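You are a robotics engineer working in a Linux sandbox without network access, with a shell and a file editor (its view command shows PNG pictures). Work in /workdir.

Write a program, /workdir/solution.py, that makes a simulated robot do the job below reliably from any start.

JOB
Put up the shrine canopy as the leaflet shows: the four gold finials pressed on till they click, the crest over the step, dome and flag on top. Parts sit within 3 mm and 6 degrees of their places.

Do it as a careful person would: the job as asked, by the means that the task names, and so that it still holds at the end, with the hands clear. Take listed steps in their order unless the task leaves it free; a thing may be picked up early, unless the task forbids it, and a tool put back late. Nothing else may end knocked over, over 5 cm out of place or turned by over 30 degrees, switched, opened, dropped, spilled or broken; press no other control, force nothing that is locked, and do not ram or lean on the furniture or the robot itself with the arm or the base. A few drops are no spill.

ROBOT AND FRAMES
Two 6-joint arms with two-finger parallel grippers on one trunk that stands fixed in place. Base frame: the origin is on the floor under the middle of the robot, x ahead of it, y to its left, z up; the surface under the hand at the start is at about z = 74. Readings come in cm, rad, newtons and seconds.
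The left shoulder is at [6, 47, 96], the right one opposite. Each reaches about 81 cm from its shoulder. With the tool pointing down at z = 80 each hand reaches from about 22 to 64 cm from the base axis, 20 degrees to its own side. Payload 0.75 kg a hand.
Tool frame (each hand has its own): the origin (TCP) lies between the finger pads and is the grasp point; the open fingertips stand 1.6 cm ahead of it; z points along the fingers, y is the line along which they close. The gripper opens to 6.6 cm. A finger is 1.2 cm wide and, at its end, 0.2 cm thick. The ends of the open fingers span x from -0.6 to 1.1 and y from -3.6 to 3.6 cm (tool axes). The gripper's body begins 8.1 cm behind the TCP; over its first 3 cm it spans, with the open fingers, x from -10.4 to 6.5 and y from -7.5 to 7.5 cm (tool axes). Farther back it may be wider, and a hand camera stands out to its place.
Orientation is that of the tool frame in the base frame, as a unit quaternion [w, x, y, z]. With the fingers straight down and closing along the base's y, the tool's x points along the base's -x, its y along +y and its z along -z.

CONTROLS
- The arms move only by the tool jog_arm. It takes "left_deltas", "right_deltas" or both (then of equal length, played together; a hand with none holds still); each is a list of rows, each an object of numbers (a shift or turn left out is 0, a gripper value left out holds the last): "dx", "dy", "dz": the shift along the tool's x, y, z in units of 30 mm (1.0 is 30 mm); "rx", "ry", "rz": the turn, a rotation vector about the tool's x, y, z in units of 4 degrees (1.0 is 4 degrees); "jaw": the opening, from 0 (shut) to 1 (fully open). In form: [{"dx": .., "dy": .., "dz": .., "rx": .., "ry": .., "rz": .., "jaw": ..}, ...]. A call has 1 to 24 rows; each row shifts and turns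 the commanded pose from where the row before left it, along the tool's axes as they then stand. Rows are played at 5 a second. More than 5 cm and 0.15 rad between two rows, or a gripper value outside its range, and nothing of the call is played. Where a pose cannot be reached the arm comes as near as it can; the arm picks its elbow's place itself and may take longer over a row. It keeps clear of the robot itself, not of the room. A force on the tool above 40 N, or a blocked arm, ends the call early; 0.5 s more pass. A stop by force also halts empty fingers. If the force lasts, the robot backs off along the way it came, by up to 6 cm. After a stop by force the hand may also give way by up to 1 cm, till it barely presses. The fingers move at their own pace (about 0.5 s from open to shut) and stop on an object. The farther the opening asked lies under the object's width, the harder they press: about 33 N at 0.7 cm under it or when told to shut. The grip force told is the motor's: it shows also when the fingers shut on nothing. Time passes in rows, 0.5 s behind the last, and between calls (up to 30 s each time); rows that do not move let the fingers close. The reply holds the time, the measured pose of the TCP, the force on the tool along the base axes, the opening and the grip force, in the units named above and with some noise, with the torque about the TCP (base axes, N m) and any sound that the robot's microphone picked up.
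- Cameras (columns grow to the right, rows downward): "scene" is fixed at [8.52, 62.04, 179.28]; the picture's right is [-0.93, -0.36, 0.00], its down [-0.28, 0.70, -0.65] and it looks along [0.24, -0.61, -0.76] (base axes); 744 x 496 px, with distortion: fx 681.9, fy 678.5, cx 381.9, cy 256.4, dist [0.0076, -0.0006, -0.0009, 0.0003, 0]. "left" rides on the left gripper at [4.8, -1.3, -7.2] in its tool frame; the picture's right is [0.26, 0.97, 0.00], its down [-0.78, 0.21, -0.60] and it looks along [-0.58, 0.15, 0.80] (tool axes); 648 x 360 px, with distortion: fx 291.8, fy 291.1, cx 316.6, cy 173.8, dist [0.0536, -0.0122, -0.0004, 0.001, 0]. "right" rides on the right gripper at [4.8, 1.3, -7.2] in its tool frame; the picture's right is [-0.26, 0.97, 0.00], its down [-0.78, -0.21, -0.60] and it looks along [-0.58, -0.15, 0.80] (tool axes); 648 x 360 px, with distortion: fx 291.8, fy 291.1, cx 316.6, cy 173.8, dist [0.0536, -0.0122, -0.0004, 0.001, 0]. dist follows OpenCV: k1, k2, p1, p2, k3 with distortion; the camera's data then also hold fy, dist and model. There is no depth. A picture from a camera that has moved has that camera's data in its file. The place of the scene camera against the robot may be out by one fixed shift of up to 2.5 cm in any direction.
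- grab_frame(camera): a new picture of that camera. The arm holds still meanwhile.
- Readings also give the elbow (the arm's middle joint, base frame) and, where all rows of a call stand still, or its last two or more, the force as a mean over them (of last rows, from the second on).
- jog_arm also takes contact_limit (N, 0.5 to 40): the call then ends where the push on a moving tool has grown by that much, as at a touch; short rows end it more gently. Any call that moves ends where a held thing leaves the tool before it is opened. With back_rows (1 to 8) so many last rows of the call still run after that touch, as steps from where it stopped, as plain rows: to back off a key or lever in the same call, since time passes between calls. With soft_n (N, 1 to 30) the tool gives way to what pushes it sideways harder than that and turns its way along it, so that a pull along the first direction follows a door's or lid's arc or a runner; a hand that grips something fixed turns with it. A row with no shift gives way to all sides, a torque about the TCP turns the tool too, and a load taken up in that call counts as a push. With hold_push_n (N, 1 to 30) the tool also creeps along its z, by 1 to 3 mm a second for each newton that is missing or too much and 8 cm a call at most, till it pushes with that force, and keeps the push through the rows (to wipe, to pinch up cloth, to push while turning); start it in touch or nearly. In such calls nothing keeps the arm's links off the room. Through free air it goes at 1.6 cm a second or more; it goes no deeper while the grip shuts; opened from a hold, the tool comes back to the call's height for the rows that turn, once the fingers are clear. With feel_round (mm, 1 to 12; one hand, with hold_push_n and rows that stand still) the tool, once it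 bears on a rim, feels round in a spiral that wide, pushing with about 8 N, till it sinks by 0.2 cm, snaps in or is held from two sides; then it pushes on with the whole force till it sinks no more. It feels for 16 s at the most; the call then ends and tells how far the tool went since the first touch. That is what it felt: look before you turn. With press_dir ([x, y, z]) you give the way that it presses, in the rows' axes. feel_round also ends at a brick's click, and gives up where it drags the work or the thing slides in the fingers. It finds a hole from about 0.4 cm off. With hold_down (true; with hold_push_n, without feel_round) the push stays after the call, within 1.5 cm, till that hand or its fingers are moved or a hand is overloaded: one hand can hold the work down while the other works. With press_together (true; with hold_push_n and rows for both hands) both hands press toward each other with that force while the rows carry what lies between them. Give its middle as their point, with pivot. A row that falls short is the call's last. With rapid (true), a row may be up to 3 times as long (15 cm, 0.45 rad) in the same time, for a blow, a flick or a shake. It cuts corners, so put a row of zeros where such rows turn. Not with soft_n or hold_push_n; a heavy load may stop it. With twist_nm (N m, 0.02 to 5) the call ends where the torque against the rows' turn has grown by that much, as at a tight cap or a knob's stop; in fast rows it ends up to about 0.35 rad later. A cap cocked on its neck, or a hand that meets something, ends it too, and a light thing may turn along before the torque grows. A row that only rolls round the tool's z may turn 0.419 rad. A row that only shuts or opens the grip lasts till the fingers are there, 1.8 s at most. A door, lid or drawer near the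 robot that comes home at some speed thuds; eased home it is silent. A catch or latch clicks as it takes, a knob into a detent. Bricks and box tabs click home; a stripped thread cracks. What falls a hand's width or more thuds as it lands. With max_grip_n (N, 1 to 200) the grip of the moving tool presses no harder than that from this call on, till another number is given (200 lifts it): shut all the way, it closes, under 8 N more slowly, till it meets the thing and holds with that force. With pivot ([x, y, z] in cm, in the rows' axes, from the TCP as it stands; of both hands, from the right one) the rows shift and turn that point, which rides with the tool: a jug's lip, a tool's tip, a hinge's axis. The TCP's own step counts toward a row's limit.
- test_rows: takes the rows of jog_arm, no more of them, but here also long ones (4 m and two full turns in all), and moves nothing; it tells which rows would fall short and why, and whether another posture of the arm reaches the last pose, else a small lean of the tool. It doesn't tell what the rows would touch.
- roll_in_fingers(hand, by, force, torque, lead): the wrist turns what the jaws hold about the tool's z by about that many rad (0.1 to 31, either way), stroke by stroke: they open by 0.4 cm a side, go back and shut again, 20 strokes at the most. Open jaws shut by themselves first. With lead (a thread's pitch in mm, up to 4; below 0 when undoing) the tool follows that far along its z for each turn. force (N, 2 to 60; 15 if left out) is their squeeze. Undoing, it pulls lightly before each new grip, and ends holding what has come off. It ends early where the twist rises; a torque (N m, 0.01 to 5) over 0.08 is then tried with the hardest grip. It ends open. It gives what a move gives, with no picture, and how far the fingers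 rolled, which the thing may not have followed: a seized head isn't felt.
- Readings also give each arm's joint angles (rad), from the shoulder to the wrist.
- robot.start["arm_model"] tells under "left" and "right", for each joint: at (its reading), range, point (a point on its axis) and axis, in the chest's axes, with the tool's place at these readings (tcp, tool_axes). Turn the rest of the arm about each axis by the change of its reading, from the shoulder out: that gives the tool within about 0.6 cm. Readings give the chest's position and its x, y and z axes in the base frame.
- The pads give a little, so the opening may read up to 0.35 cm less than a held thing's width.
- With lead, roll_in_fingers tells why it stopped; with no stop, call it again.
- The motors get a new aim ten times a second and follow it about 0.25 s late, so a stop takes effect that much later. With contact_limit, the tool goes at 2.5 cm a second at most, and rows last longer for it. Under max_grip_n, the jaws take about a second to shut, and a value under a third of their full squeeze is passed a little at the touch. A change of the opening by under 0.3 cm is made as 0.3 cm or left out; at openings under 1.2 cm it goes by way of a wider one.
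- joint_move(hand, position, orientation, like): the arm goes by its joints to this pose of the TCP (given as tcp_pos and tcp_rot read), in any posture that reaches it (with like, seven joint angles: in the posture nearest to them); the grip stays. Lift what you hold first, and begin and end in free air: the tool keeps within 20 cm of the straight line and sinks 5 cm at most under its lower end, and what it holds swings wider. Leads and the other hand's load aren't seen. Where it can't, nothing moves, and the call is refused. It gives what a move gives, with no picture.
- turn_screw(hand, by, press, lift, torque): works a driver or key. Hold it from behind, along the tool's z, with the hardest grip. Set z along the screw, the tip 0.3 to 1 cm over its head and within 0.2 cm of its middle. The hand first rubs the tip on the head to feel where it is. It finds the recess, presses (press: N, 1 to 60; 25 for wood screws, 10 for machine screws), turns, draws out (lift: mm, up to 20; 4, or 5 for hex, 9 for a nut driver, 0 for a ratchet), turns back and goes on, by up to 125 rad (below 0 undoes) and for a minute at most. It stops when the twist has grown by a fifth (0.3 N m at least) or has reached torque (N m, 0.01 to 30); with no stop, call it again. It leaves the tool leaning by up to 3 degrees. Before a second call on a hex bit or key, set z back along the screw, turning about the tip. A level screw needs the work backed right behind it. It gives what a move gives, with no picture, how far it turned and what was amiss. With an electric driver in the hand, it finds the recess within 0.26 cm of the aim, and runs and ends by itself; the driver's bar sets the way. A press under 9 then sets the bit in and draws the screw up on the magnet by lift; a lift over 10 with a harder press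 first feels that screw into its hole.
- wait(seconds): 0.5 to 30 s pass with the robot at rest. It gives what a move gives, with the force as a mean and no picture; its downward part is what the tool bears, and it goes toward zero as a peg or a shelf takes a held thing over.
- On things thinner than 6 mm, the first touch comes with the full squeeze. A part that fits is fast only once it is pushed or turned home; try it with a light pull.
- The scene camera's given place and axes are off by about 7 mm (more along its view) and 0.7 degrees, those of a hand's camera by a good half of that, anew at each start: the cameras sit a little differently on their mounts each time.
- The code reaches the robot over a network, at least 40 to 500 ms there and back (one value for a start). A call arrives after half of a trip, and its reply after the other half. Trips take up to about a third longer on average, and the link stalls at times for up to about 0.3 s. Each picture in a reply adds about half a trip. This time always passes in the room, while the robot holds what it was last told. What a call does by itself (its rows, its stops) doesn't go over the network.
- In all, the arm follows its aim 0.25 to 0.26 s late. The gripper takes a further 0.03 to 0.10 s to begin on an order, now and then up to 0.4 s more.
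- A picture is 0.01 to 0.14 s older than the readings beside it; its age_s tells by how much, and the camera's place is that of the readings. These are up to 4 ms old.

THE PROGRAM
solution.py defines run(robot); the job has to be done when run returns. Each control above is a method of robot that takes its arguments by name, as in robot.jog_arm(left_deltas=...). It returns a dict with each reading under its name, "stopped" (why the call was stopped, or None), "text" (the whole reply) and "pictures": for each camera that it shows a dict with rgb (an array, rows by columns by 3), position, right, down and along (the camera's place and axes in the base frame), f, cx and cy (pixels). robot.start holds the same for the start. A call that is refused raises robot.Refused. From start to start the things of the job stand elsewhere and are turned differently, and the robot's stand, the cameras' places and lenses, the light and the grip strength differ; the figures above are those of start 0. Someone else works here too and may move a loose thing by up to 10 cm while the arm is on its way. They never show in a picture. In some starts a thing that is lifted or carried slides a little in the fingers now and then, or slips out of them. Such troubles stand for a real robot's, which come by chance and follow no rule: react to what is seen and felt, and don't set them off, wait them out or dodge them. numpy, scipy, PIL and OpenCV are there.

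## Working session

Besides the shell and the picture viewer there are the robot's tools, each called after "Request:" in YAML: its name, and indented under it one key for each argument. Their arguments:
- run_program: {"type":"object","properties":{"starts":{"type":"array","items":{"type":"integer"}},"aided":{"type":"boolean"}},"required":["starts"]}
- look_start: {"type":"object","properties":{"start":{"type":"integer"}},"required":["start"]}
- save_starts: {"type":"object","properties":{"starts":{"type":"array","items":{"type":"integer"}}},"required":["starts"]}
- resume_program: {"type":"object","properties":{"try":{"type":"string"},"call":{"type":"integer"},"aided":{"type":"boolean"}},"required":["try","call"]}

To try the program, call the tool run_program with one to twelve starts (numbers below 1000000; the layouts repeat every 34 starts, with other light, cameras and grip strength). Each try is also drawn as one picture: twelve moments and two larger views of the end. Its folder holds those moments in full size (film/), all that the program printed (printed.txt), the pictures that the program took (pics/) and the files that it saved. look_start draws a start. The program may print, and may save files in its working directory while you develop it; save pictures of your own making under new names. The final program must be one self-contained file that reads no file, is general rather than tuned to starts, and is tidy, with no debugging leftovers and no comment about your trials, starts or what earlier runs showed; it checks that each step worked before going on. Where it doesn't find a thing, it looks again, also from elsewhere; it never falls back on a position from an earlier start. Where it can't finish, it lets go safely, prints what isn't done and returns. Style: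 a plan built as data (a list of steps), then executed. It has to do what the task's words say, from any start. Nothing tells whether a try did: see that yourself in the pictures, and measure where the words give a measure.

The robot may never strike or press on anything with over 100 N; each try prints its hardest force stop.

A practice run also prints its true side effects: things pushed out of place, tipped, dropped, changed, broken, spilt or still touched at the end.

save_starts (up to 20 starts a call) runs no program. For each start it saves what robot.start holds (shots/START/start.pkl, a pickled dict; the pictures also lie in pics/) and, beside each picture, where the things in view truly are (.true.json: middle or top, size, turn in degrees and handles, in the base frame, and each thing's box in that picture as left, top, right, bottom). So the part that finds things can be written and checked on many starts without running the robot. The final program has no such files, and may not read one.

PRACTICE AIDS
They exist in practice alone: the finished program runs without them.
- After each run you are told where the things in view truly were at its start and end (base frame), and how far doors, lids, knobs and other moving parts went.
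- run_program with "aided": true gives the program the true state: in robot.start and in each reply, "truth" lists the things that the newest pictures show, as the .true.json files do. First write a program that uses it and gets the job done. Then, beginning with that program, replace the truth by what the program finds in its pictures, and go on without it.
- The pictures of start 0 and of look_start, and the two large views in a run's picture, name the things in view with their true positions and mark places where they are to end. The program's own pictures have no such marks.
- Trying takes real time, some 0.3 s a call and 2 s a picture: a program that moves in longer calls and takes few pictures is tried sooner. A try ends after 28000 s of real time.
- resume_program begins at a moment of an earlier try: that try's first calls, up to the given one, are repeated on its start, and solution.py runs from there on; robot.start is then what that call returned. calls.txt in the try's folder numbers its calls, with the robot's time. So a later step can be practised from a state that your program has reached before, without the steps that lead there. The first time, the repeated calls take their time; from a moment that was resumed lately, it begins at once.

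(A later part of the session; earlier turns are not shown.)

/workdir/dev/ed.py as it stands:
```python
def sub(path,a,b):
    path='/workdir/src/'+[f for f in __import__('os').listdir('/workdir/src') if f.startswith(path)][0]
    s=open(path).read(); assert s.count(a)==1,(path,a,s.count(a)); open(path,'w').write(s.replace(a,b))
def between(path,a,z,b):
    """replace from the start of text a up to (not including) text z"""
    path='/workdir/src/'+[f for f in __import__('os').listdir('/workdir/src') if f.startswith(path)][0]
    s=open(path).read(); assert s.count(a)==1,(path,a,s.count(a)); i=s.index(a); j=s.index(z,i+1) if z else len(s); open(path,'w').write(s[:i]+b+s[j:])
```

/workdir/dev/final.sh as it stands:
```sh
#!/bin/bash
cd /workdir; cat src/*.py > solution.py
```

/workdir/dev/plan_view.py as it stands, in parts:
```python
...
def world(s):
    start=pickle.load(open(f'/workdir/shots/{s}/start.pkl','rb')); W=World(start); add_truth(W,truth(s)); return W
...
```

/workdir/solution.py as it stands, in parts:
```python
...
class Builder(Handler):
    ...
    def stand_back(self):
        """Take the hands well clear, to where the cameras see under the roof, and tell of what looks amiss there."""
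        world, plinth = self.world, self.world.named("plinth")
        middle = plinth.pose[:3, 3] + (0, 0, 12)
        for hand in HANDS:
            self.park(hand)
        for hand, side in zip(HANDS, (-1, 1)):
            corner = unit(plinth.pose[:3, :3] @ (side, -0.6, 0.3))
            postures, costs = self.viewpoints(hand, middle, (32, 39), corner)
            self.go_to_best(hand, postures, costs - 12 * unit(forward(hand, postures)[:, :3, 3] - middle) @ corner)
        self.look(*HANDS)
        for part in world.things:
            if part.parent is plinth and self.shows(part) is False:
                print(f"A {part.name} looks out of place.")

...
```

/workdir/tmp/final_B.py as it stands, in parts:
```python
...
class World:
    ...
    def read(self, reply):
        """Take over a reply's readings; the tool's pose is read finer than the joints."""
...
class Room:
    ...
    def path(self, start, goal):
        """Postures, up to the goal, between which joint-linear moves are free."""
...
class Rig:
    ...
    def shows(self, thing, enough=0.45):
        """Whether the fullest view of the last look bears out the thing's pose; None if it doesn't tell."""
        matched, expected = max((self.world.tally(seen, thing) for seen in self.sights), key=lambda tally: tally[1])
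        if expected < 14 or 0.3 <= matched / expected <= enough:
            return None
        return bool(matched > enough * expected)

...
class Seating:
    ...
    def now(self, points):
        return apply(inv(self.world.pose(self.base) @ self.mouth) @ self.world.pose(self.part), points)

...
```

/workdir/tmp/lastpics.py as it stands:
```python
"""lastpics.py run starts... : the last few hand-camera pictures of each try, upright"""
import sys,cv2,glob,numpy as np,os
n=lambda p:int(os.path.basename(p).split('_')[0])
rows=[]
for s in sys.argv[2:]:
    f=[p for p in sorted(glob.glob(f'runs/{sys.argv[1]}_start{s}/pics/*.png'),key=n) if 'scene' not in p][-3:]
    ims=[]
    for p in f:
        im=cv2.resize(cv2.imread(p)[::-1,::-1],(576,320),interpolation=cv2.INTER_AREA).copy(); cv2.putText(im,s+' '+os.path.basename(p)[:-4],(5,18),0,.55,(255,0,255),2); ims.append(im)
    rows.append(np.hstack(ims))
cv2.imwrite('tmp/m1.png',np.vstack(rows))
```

Request:
run_program:
  starts: [210,211,212,213,214,215,216,217,218,219]

```text
start 210: the program ran to its end; ended at 1352 s after 1036 calls; force stops 0; side effects: none; picture: runs/050_start210/film.png
truly, at the start (base frame, cm): canopy plinth middle [51.2, 2.8, 75.4], turned -90.0 degrees; pillar middle [51.4, 38.6, 82.4], turned -92.0 degrees; pillar middle [51.2, 33.0, 82.4], turned -92.0 degrees; pillar middle [51.0, 27.4, 82.4], turned -92.0 degrees; pillar middle [50.8, 21.8, 82.4], turned -92.0 degrees; back screen middle [58.1, 29.9, 80.7], turned -92.0 degrees; side railing middle [43.8, 36.5, 77.2], turned -92.0 degrees; side railing middle [43.4, 24.5, 77.2], turned -92.0 degrees; canopy roof middle [53.1, -26.5, 77.7], turned -90.0 degrees; dome middle [41.2, -6.3, 76.5], turned -100.0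 degrees; saffron flag middle [32.3, 12.2, 74.4], turned 55.0 degrees; crest middle [38.7, -33.3, 77.6], turned -90.0 degrees; gold finial middle [36.9, 39.1, 77.7], turned -92.0 degrees; gold finial middle [36.7, 33.6, 77.7], turned -92.0 degrees; gold finial middle [36.5, 28.0, 77.7], turned -92.0 degrees; gold finial middle [36.3, 22.4, 77.7], turned -92.0 degrees
truly, at the end (base frame, cm): canopy plinth middle [36.0, 0.1, 75.4], turned -89.0 degrees; pillar middle [31.1, -7.4, 83.2], turned -150.0 degrees; pillar middle [30.8, 7.4, 83.2], turned -133.0 degrees; pillar middle [42.9, -7.1, 83.2], turned -148.0 degrees; pillar middle [42.6, 7.6, 83.2], turned -133.0 degrees; back screen middle [42.8, 0.2, 81.5], turned -89.0 degrees; side railing middle [36.8, 7.5, 78.0], turned 1.0 degrees; side railing middle [37.0, -7.2, 78.0], turned -179.0 degrees; canopy roof middle [36.8, 0.1, 90.7], turned -89.0 degrees; dome middle [36.8, 0.0, 94.3], turned -4.0 degrees; saffron flag middle [36.9, -1.4, 99.4], turned -90.0 degrees; crest middle [30.0, -0.1, 91.6], turned -89.0 degrees; gold finial middle [42.9, -7.1, 91.7], turned -13.0 degrees; gold finial middle [42.6, 7.6, 91.7], turned -104.0 degrees; gold finial middle [30.8, 7.4, 91.7], turned -119.0 degrees; gold finial middle [31.1, -7.4, 91.7], turned -163.0 degrees
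A screen looks out of place.
The shrine canopy is up.

start 211: the program ran to its end; ended at 2117 s after 1197 calls; force stops 0; side effects: none; picture: runs/050_start211/film.png
truly, at the start (base frame, cm): canopy plinth middle [54.5, -20.3, 75.4], turned -91.0 degrees; pillar middle [56.6, 12.8, 82.4], turned -89.0 degrees; pillar middle [56.7, 7.2, 82.4], turned -89.0 degrees; pillar middle [56.8, 1.6, 82.4], turned -89.0 degrees; pillar middle [56.9, -4.0, 82.4], turned -89.0 degrees; back screen middle [63.8, 4.6, 80.7], turned -89.0 degrees; side railing middle [49.2, 10.3, 77.2], turned -89.0 degrees; side railing middle [49.4, -1.7, 77.2], turned -89.0 degrees; canopy roof middle [57.7, -53.0, 77.7], turned -85.0 degrees; dome middle [39.8, -24.3, 77.1], turned 150.0 degrees; saffron flag middle [36.8, -61.8, 74.4], turned -40.0 degrees; crest middle [43.8, -60.9, 77.6], turned -85.0 degrees; gold finial middle [42.1, 12.6, 77.7], turned -89.0 degrees; gold finial middle [42.2, 7.0, 77.7], turned -89.0 degrees; gold finial middle [42.3, 1.4, 77.7], turned -89.0 degrees; gold finial middle [42.4, -4.2, 77.7], turned -89.0 degrees
truly, at the end (base frame, cm): canopy plinth middle [40.9, -19.9, 75.4], turned -91.0 degrees; pillar middle [35.9, -27.3, 83.2], turned 59.0 degrees; pillar middle [36.1, -12.6, 83.2], turned -106.0 degrees; pillar middle [47.8, -12.6, 83.2], turned -16.0 degrees; pillar middle [47.7, -27.5, 83.2], turned -76.0 degrees; back screen middle [47.8, -20.0, 81.5], turned -91.0 degrees; side railing middle [41.9, -12.5, 78.0], turned 179.0 degrees; side railing middle [41.8, -27.4, 78.0], turned 180.0 degrees; canopy roof middle [41.8, -20.0, 90.7], turned -90.0 degrees; dome middle [41.8, -20.0, 94.3], turned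 141.0 degrees; saffron flag middle [41.7, -21.4, 99.4], turned -90.0 degrees; crest middle [35.1, -20.0, 91.6], turned -90.0 degrees; gold finial middle [36.1, -12.6, 91.7], turned 151.0 degrees; gold finial middle [47.8, -12.6, 91.7], turned -105.0 degrees; gold finial middle [35.9, -27.3, 91.7], turned -121.0 degrees; gold finial middle [47.7, -27.5, 91.7], turned -105.0 degrees
The shrine canopy is up.

start 212: the program ran to its end; ended at 1571 s after 1127 calls; force stops 0; side effects: none; picture: runs/050_start212/film.png
truly, at the start (base frame, cm): canopy plinth middle [55.9, -8.6, 75.4], turned -88.0 degrees; pillar middle [56.6, 26.7, 82.4], turned -96.0 degrees; pillar middle [56.1, 21.1, 82.4], turned -96.0 degrees; pillar middle [55.5, 15.5, 82.4], turned -96.0 degrees; pillar middle [54.9, 10.0, 82.4], turned -96.0 degrees; back screen middle [62.7, 17.6, 80.7], turned -96.0 degrees; side railing middle [48.9, 25.1, 77.2], turned -96.0 degrees; side railing middle [47.7, 13.1, 77.2], turned -96.0 degrees; canopy roof middle [55.8, -38.0, 77.7], turned -93.0 degrees; dome middle [35.7, -7.8, 77.1], turned -102.0 degrees; saffron flag middle [39.6, -19.6, 74.4], turned 109.0 degrees; crest middle [41.0, -43.9, 77.6], turned -93.0 degrees; gold finial middle [42.2, 28.1, 77.7], turned -96.0 degrees; gold finial middle [41.6, 22.6, 77.7], turned -96.0 degrees; gold finial middle [41.1, 17.0, 77.7], turned -96.0 degrees; gold finial middle [40.5, 11.4, 77.7], turned -96.0 degrees
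truly, at the end (base frame, cm): canopy plinth middle [39.5, -4.5, 75.4], turned -90.0 degrees; pillar middle [46.3, 2.9, 83.2], turned -119.0 degrees; pillar middle [34.5, -11.9, 83.2], turned -133.0 degrees; pillar middle [34.5, 2.9, 83.2], turned -120.0 degrees; pillar middle [46.3, -11.9, 83.2], turned -150.0 degrees; back screen middle [46.3, -4.5, 81.5], turned -90.0 degrees; side railing middle [40.4, -11.9, 78.0], turned -180.0 degrees; side railing middle [40.4, 2.9, 78.0], turned -180.0 degrees; canopy roof middle [40.4, -4.4, 90.7], turned -90.0 degrees; dome middle [40.4, -4.4, 94.3], turned -98.0 degrees; saffron flag middle [40.4, -5.7, 99.4], turned -92.0 degrees; crest middle [33.6, -4.4, 91.6], turned -89.0 degrees; gold finial middle [46.3, -11.9, 91.7], turned 29.0 degrees; gold finial middle [34.5, 2.9, 91.7], turned -90.0 degrees; gold finial middle [46.3, 2.9, 91.7], turned -106.0 degrees; gold finial middle [34.5, -11.9, 91.7], turned -44.0 degrees
flag: stopped (right hand): the held thing left the tool; the commanded pose is now the measured one
The shrine canopy is up.

start 213: the program ran to its end; ended at 1469 s after 1055 calls; force stops 0; side effects: none; picture: runs/050_start213/film.png
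truly, at the start (base frame, cm): canopy plinth middle [48.9, -11.8, 75.4], turned -99.0 degrees; pillar middle [52.2, 28.6, 82.4], turned -87.0 degrees; pillar middle [52.4, 23.0, 82.4], turned -87.0 degrees; pillar middle [52.7, 17.4, 82.4], turned -87.0 degrees; pillar middle [53.0, 11.8, 82.4], turned -87.0 degrees; back screen middle [59.6, 20.6, 80.7], turned -87.0 degrees; side railing middle [44.8, 25.8, 77.2], turned -87.0 degrees; side railing middle [45.4, 13.8, 77.2], turned -87.0 degrees; canopy roof middle [53.9, -39.1, 77.7], turned -97.0 degrees; dome middle [32.1, -17.4, 77.1], turned -125.0 degrees; saffron flag middle [34.6, -4.1, 74.4], turned 10.0 degrees; crest middle [38.6, -43.8, 77.6], turned -97.0 degrees; gold finial middle [37.7, 27.8, 77.7], turned -87.0 degrees; gold finial middle [38.0, 22.2, 77.7], turned -87.0 degrees; gold finial middle [38.3, 16.6, 77.7], turned -87.0 degrees; gold finial middle [38.5, 11.1, 77.7], turned -87.0 degrees
truly, at the end (base frame, cm): canopy plinth middle [37.1, -4.0, 75.4], turned -91.0 degrees; pillar middle [44.1, 3.2, 83.2], turned -120.0 degrees; pillar middle [32.0, -11.3, 83.2], turned -134.0 degrees; pillar middle [32.3, 3.5, 83.2], turned -120.0 degrees; pillar middle [43.8, -11.5, 83.2], turned -167.0 degrees; back screen middle [43.8, -4.2, 81.5], turned -91.0 degrees; side railing middle [37.9, -11.4, 78.0], turned 179.0 degrees; side railing middle [38.2, 3.4, 78.0], turned 178.0 degrees; canopy roof middle [38.0, -4.1, 90.7], turned -91.0 degrees; dome middle [38.0, -4.0, 94.3], turned -105.0 degrees; saffron flag middle [38.0, -5.4, 99.4], turned -89.0 degrees; crest middle [31.2, -4.0, 91.6], turned -91.0 degrees; gold finial middle [43.8, -11.5, 91.7], turned 59.0 degrees; gold finial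 middle [32.3, 3.5, 91.7], turned -121.0 degrees; gold finial middle [44.1, 3.2, 91.7], turned -120.0 degrees; gold finial middle [32.0, -11.3, 91.7], turned -45.0 degrees
The shrine canopy is up.

start 214: the program ran to its end; ended at 1735 s after 1175 calls; force stops 0; side effects: none; picture: runs/050_start214/film.png
truly, at the start (base frame, cm): canopy plinth middle [57.5, 1.5, 75.4], turned -102.0 degrees; pillar middle [61.1, 40.4, 82.4], turned -87.0 degrees; pillar middle [61.4, 34.8, 82.4], turned -87.0 degrees; pillar middle [61.7, 29.2, 82.4], turned -87.0 degrees; pillar middle [61.9, 23.6, 82.4], turned -87.0 degrees; back screen middle [68.5, 32.3, 80.7], turned -87.0 degrees; side railing middle [53.8, 37.6, 77.2], turned -87.0 degrees; side railing middle [54.3, 25.6, 77.2], turned -87.0 degrees; canopy roof middle [62.0, -26.5, 77.7], turned -90.0 degrees; dome middle [43.1, -49.2, 77.1], turned -109.0 degrees; saffron flag middle [42.6, 0.5, 74.4], turned -22.0 degrees; crest middle [47.5, -33.1, 77.6], turned -90.0 degrees; gold finial middle [46.7, 39.7, 77.7], turned -87.0 degrees; gold finial middle [46.9, 34.1, 77.7], turned -87.0 degrees; gold finial middle [47.2, 28.5, 77.7], turned -87.0 degrees; gold finial middle [47.4, 22.9, 77.7], turned -87.0 degrees
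truly, at the end (base frame, cm): canopy plinth middle [45.9, 0.0, 75.4], turned -88.0 degrees; pillar middle [52.4, 7.6, 83.2], turned -134.0 degrees; pillar middle [41.1, -7.5, 83.2], turned -134.0 degrees; pillar middle [40.7, 7.2, 83.2], turned -116.0 degrees; pillar middle [52.9, -7.1, 83.2], turned -133.0 degrees; back screen middle [52.7, 0.3, 81.5], turned -88.0 degrees; side railing middle [47.1, -7.4, 78.0], turned -178.0 degrees; side railing middle [46.6, 7.4, 78.0], turned -178.0 degrees; canopy roof middle [46.8, 0.0, 90.7], turned -88.0 degrees; dome middle [46.7, 0.0, 94.3], turned -157.0 degrees; saffron flag middle [46.7, -1.4, 99.4], turned -89.0 degrees; crest middle [39.9, -0.2, 91.6], turned -88.0 degrees; gold finial middle [52.9, -7.1, 91.7], turned 47.0 degrees; gold finial middle [41.1, -7.5, 91.7], turned -14.0 degrees; gold finial middle [40.7, 7.2, 91.7], turned -134.0 degrees; gold finial middle [52.4, 7.6, 91.7], turned -88.0 degrees
see that the finials are still down: the finial is not where it was
The shrine canopy is up.

start 215: the program ran to its end; ended at 1495 s after 1001 calls; force stops 0; side effects: none; picture: runs/050_start215/film.png
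truly, at the start (base frame, cm): canopy plinth middle [49.7, -5.8, 75.4], turned -68.0 degrees; pillar middle [53.6, 33.3, 82.4], turned -100.0 degrees; pillar middle [52.7, 27.8, 82.4], turned -100.0 degrees; pillar middle [51.7, 22.3, 82.4], turned -100.0 degrees; pillar middle [50.8, 16.8, 82.4], turned -100.0 degrees; back screen middle [59.1, 23.9, 80.7], turned -100.0 degrees; side railing middle [45.8, 32.2, 77.2], turned -100.0 degrees; side railing middle [43.8, 20.4, 77.2], turned -100.0 degrees; canopy roof middle [53.7, -33.1, 77.7], turned -94.0 degrees; dome middle [32.3, -11.1, 77.1], turned 175.0 degrees; saffron flag middle [28.0, -24.7, 74.4], turned 92.0 degrees; crest middle [38.8, -38.7, 77.6], turned -94.0 degrees; gold finial middle [39.3, 35.7, 77.7], turned -100.0 degrees; gold finial middle [38.4, 30.2, 77.7], turned -100.0 degrees; gold finial middle [37.4, 24.7, 77.7], turned -100.0 degrees; gold finial middle [36.5, 19.2, 77.7], turned -100.0 degrees
truly, at the end (base frame, cm): canopy plinth middle [36.9, 0.2, 75.4], turned -91.0 degrees; pillar middle [31.7, -7.2, 83.2], turned -149.0 degrees; pillar middle [31.9, 7.6, 83.2], turned -135.0 degrees; pillar middle [43.6, -7.3, 83.2], turned -152.0 degrees; pillar middle [43.8, 7.4, 83.2], turned -138.0 degrees; back screen middle [43.6, 0.1, 81.5], turned -91.0 degrees; side railing middle [37.6, -7.2, 78.0], turned 0.0 degrees; side railing middle [37.8, 7.6, 78.0], turned 179.0 degrees; canopy roof middle [37.7, 0.1, 90.7], turned -91.0 degrees; dome middle [37.7, 0.1, 94.3], turned 174.0 degrees; saffron flag middle [37.6, -1.4, 99.4], turned -91.0 degrees; crest middle [30.9, 0.1, 91.6], turned -91.0 degrees; gold finial middle [43.6, -7.3, 91.7], turned 14.0 degrees; gold finial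 middle [31.9, 7.6, 91.7], turned -135.0 degrees; gold finial middle [43.8, 7.4, 91.7], turned -62.0 degrees; gold finial middle [31.7, -7.2, 91.7], turned -150.0 degrees
A screen looks out of place.
The shrine canopy is up.

start 216: the program ran to its end; ended at 1871 s after 1236 calls; force stops 0; side effects: none; picture: runs/050_start216/film.png
truly, at the start (base frame, cm): canopy plinth middle [57.5, -18.3, 75.4], turned -103.0 degrees; pillar middle [62.2, 17.3, 82.4], turned -99.0 degrees; pillar middle [61.3, 11.8, 82.4], turned -99.0 degrees; pillar middle [60.4, 6.2, 82.4], turned -99.0 degrees; pillar middle [59.5, 0.7, 82.4], turned -99.0 degrees; back screen middle [67.8, 7.9, 80.7], turned -99.0 degrees; side railing middle [54.5, 16.1, 77.2], turned -99.0 degrees; side railing middle [52.5, 4.3, 77.2], turned -99.0 degrees; canopy roof middle [63.3, -47.1, 77.7], turned -88.0 degrees; dome middle [40.4, -25.4, 77.1], turned 162.0 degrees; saffron flag middle [38.6, -52.7, 74.4], turned 32.0 degrees; crest middle [49.0, -54.1, 77.6], turned -88.0 degrees; gold finial middle [47.9, 19.6, 77.7], turned -99.0 degrees; gold finial middle [47.0, 14.1, 77.7], turned -99.0 degrees; gold finial middle [46.1, 8.6, 77.7], turned -99.0 degrees; gold finial middle [45.2, 3.0, 77.7], turned -99.0 degrees
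truly, at the end (base frame, cm): canopy plinth middle [46.1, -13.4, 75.4], turned -91.0 degrees; pillar middle [41.1, -20.8, 83.2], turned 163.0 degrees; pillar middle [41.2, -6.0, 83.2], turned -121.0 degrees; pillar middle [53.1, -6.1, 83.2], turned -136.0 degrees; pillar middle [52.9, -20.9, 83.2], turned -47.0 degrees; back screen middle [53.0, -13.5, 81.5], turned -91.0 degrees; side railing middle [47.1, -6.0, 78.0], turned 179.0 degrees; side railing middle [47.0, -20.9, 78.0], turned 179.0 degrees; canopy roof middle [47.1, -13.5, 90.7], turned -90.0 degrees; dome middle [47.1, -13.5, 94.3], turned 146.0 degrees; saffron flag middle [47.1, -14.9, 99.4], turned -92.0 degrees; crest middle [40.4, -13.4, 91.6], turned -90.0 degrees; gold finial middle [53.1, -6.1, 91.7], turned -16.0 degrees; gold finial middle [41.2, -6.0, 91.7], turned -32.0 degrees; gold finial middle [41.1, -20.8, 91.7], turned 29.0 degrees; gold finial middle [52.9, -20.8, 91.7], turned 0.0 degrees
The shrine canopy is up.

start 217: the program ran to its end; ended at 1598 s after 1100 calls; force stops 0; side effects: none; picture: runs/050_start217/film.png
truly, at the start (base frame, cm): canopy plinth middle [51.1, -11.3, 75.4], turned -91.0 degrees; pillar middle [53.7, 22.7, 82.4], turned -101.0 degrees; pillar middle [52.7, 17.2, 82.4], turned -101.0 degrees; pillar middle [51.6, 11.7, 82.4], turned -101.0 degrees; pillar middle [50.5, 6.2, 82.4], turned -101.0 degrees; back screen middle [59.0, 13.1, 80.7], turned -101.0 degrees; side railing middle [45.9, 21.7, 77.2], turned -101.0 degrees; side railing middle [43.6, 9.9, 77.2], turned -101.0 degrees; canopy roof middle [53.2, -43.5, 77.7], turned -98.0 degrees; dome middle [39.8, -33.6, 77.9], turned -98.0 degrees; saffron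 flag middle [33.9, -14.2, 74.4], turned -155.0 degrees; crest middle [37.9, -48.1, 77.6], turned -98.0 degrees; gold finial middle [39.5, 25.4, 77.7], turned -101.0 degrees; gold finial middle [38.4, 19.9, 77.7], turned -101.0 degrees; gold finial middle [37.4, 14.4, 77.7], turned -101.0 degrees; gold finial middle [36.3, 8.9, 77.7], turned -101.0 degrees
truly, at the end (base frame, cm): canopy plinth middle [36.7, -8.2, 75.4], turned -91.0 degrees; pillar middle [43.5, -1.0, 83.2], turned -136.0 degrees; pillar middle [31.8, -0.8, 83.2], turned -135.0 degrees; pillar middle [31.5, -15.6, 83.2], turned -167.0 degrees; pillar middle [43.3, -15.7, 83.2], turned 146.0 degrees; back screen middle [43.5, -8.3, 81.5], turned -91.0 degrees; side railing middle [37.4, -15.6, 78.0], turned 179.0 degrees; side railing middle [37.7, -0.8, 78.0], turned 180.0 degrees; canopy roof middle [37.5, -8.2, 90.7], turned -91.0 degrees; dome middle [37.5, -8.3, 94.3], turned -175.0 degrees; saffron flag middle [37.4, -9.7, 99.4], turned -94.0 degrees; crest middle [30.7, -8.2, 91.6], turned -91.0 degrees; gold finial middle [31.5, -15.6, 91.7], turned -135.0 degrees; gold finial middle [31.8, -0.8, 91.7], turned -150.0 degrees; gold finial middle [43.5, -1.0, 91.7], turned -121.0 degrees; gold finial middle [43.3, -15.7, 91.7], turned -120.0 degrees
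dome: stopped in row 18 (right hand): the held thing left the tool; the commanded pose is now the measured one
The shrine canopy is up.

start 218: the program ran to its end; ended at 1745 s after 1095 calls; force stops 0; side effects: none; picture: runs/050_start218/film.png
truly, at the start (base frame, cm): canopy plinth middle [50.7, -20.5, 75.4], turned -89.0 degrees; pillar middle [51.0, 21.4, 82.4], turned -81.0 degrees; pillar middle [51.9, 15.9, 82.4], turned -81.0 degrees; pillar middle [52.7, 10.4, 82.4], turned -81.0 degrees; pillar middle [53.6, 4.8, 82.4], turned -81.0 degrees; back screen middle [59.2, 14.2, 80.7], turned -81.0 degrees; side railing middle [44.0, 17.9, 77.2], turned -81.0 degrees; side railing middle [45.8, 6.0, 77.2], turned -81.0 degrees; canopy roof middle [53.7, -49.9, 77.7], turned -99.0 degrees; dome middle [33.0, -23.2, 77.1], turned -84.0 degrees; saffron flag middle [27.4, -62.3, 74.5], turned -88.0 degrees; crest middle [38.4, -54.1, 77.6], turned -99.0 degrees; gold finial middle [36.7, 19.2, 77.7], turned -81.0 degrees; gold finial middle [37.5, 13.6, 77.7], turned -81.0 degrees; gold finial middle [38.4, 8.1, 77.7], turned -81.0 degrees; gold finial middle [39.3, 2.6, 77.7], turned -81.0 degrees
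truly, at the end (base frame, cm): canopy plinth middle [36.9, -12.9, 75.4], turned -91.0 degrees; pillar middle [43.8, -5.7, 83.2], turned -121.0 degrees; pillar middle [32.0, -5.5, 83.2], turned -107.0 degrees; pillar middle [31.8, -20.3, 83.2], turned -164.0 degrees; pillar middle [43.5, -20.4, 83.2], turned 148.0 degrees; back screen middle [43.6, -13.0, 81.5], turned -91.0 degrees; side railing middle [37.9, -5.5, 78.0], turned -1.0 degrees; side railing middle [37.7, -20.3, 78.0], turned 180.0 degrees; canopy roof middle [37.7, -12.9, 90.7], turned -91.0 degrees; dome middle [37.7, -13.0, 94.3], turned -67.0 degrees; saffron flag middle [37.7, -14.4, 99.4], turned -92.0 degrees; crest middle [31.0, -12.8, 91.6], turned -91.0 degrees; gold finial middle [32.0, -5.5, 91.7], turned -135.0 degrees; gold finial middle [31.8, -20.3, 91.7], turned 105.0 degrees; gold finial middle [43.5, -20.4, 91.7], turned -62.0 degrees; gold finial middle [43.8, -5.7, 91.7], turned -61.0 degrees
front right finial: the right arm cannot follow a straight line there
A screen looks out of place.
The shrine canopy is up.

start 219: the program ran to its end; ended at 1405 s after 1048 calls; force stops 0; side effects: none; picture: runs/050_start219/film.png
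truly, at the start (base frame, cm): canopy plinth middle [54.8, -5.0, 75.4], turned -87.0 degrees; pillar middle [55.0, 31.2, 82.4], turned -82.0 degrees; pillar middle [55.8, 25.7, 82.4], turned -82.0 degrees; pillar middle [56.7, 20.1, 82.4], turned -82.0 degrees; pillar middle [57.5, 14.6, 82.4], turned -82.0 degrees; back screen middle [63.2, 23.9, 80.7], turned -82.0 degrees; side railing middle [48.0, 27.7, 77.2], turned -82.0 degrees; side railing middle [49.7, 15.9, 77.2], turned -82.0 degrees; canopy roof middle [58.7, -37.9, 77.7], turned -95.0 degrees; dome middle [57.8, -19.6, 77.1], turned -180.0 degrees; saffron flag middle [38.7, -18.0, 74.4], turned 163.0 degrees; crest middle [43.6, -43.2, 77.6], turned -95.0 degrees; gold finial middle [40.7, 29.1, 77.7], turned -82.0 degrees; gold finial middle [41.5, 23.6, 77.7], turned -82.0 degrees; gold finial middle [42.3, 18.0, 77.7], turned -82.0 degrees; gold finial middle [43.1, 12.5, 77.7], turned -82.0 degrees
truly, at the end (base frame, cm): canopy plinth middle [41.3, -2.9, 75.4], turned -91.0 degrees; pillar middle [48.2, 4.4, 83.2], turned -120.0 degrees; pillar middle [36.1, -10.2, 83.2], turned -121.0 degrees; pillar middle [36.4, 4.6, 83.2], turned -124.0 degrees; pillar middle [48.0, -10.4, 83.2], turned -151.0 degrees; back screen middle [48.1, -2.9, 81.5], turned -91.0 degrees; side railing middle [42.0, -10.3, 78.0], turned 180.0 degrees; side railing middle [42.3, 4.5, 78.0], turned 179.0 degrees; canopy roof middle [42.2, -3.0, 90.7], turned -91.0 degrees; dome middle [42.2, -2.9, 94.3], turned -161.0 degrees; saffron flag middle [42.2, -4.3, 99.4], turned -90.0 degrees; crest middle [35.4, -2.9, 91.6], turned -91.0 degrees; gold finial middle [48.0, -10.4, 91.7], turned 59.0 degrees; gold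 finial middle [36.4, 4.6, 91.7], turned -120.0 degrees; gold finial middle [48.2, 4.4, 91.7], turned -105.0 degrees; gold finial middle [36.1, -10.2, 91.7], turned -60.0 degrees
The shrine canopy is up.
```

```bash
cd /workdir && sed -i 's/\[-3:\]/[-2:]/' tmp/lastpics.py && python3 tmp/lastpics.py 050 210 215 218 && cat src/40_world.py | sed -n '/def tally/,/^$/p;/def update/,/^$/p'
```

```text
    def update(self, view):
        """Fit the model to a fresh picture. What has moved on the table or in a hand is sought nearby."""
        self.settle_wobble()
        prior = self.snapshot()
        seen = self.fit_most(view)
        for thing in self.things:
            matched, expected = self.tally(seen, thing)
            if thing.root is thing and not thing.edge_on(view.hand) and expected >= 12 and matched < 0.65 * expected:
                fitted = self.snapshot()
                self.restore(prior)
                self.loosen(thing, thing.slide)
                loose, again = self.snapshot(), self.fit_most(view)
                better, of = self.tally(again, thing)
                if better > max(matched + 0.2 * expected, 0.6 * of, 14):
                    prior, seen = loose, again
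                else:
                    self.restore(fitted)
        return seen

    def tally(self, seen, thing):
        return np.sum([seen.get(member, (0, 0)) for member in self.family(thing)], 0)
```

View /workdir/tmp/m1.png

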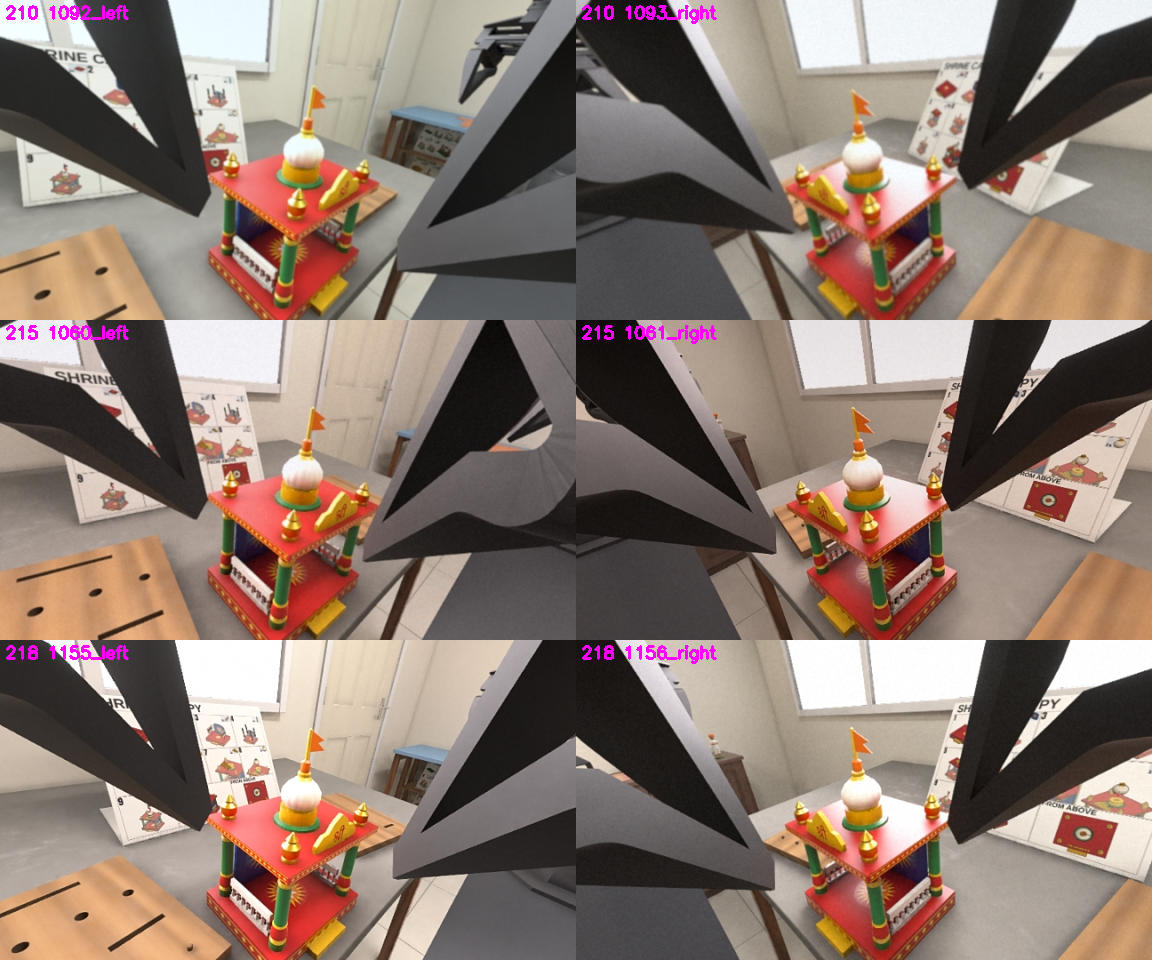

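```bash
cd /workdir && python3 - <<'E'
import sys; sys.path.insert(0,'dev')
from ed import sub
sub('90', '''        for part in world.things:
            if part.parent is plinth and self.shows(part) is False:
''', '''        for part in world.things:  # The screen stands too deep in the roof's shade to be judged now.
            if part.name in ("railing", "pillar") and self.shows(part) is False:
''')
E
bash dev/final.sh && awk 'length>120' solution.py | wc -l && python3 -c "import ast;ast.parse(open('solution.py').read())" && cp solution.py tmp/final_D.py && rm -rf tmp/src_051 && cp -r src tmp/src_051
```

```text
0
```

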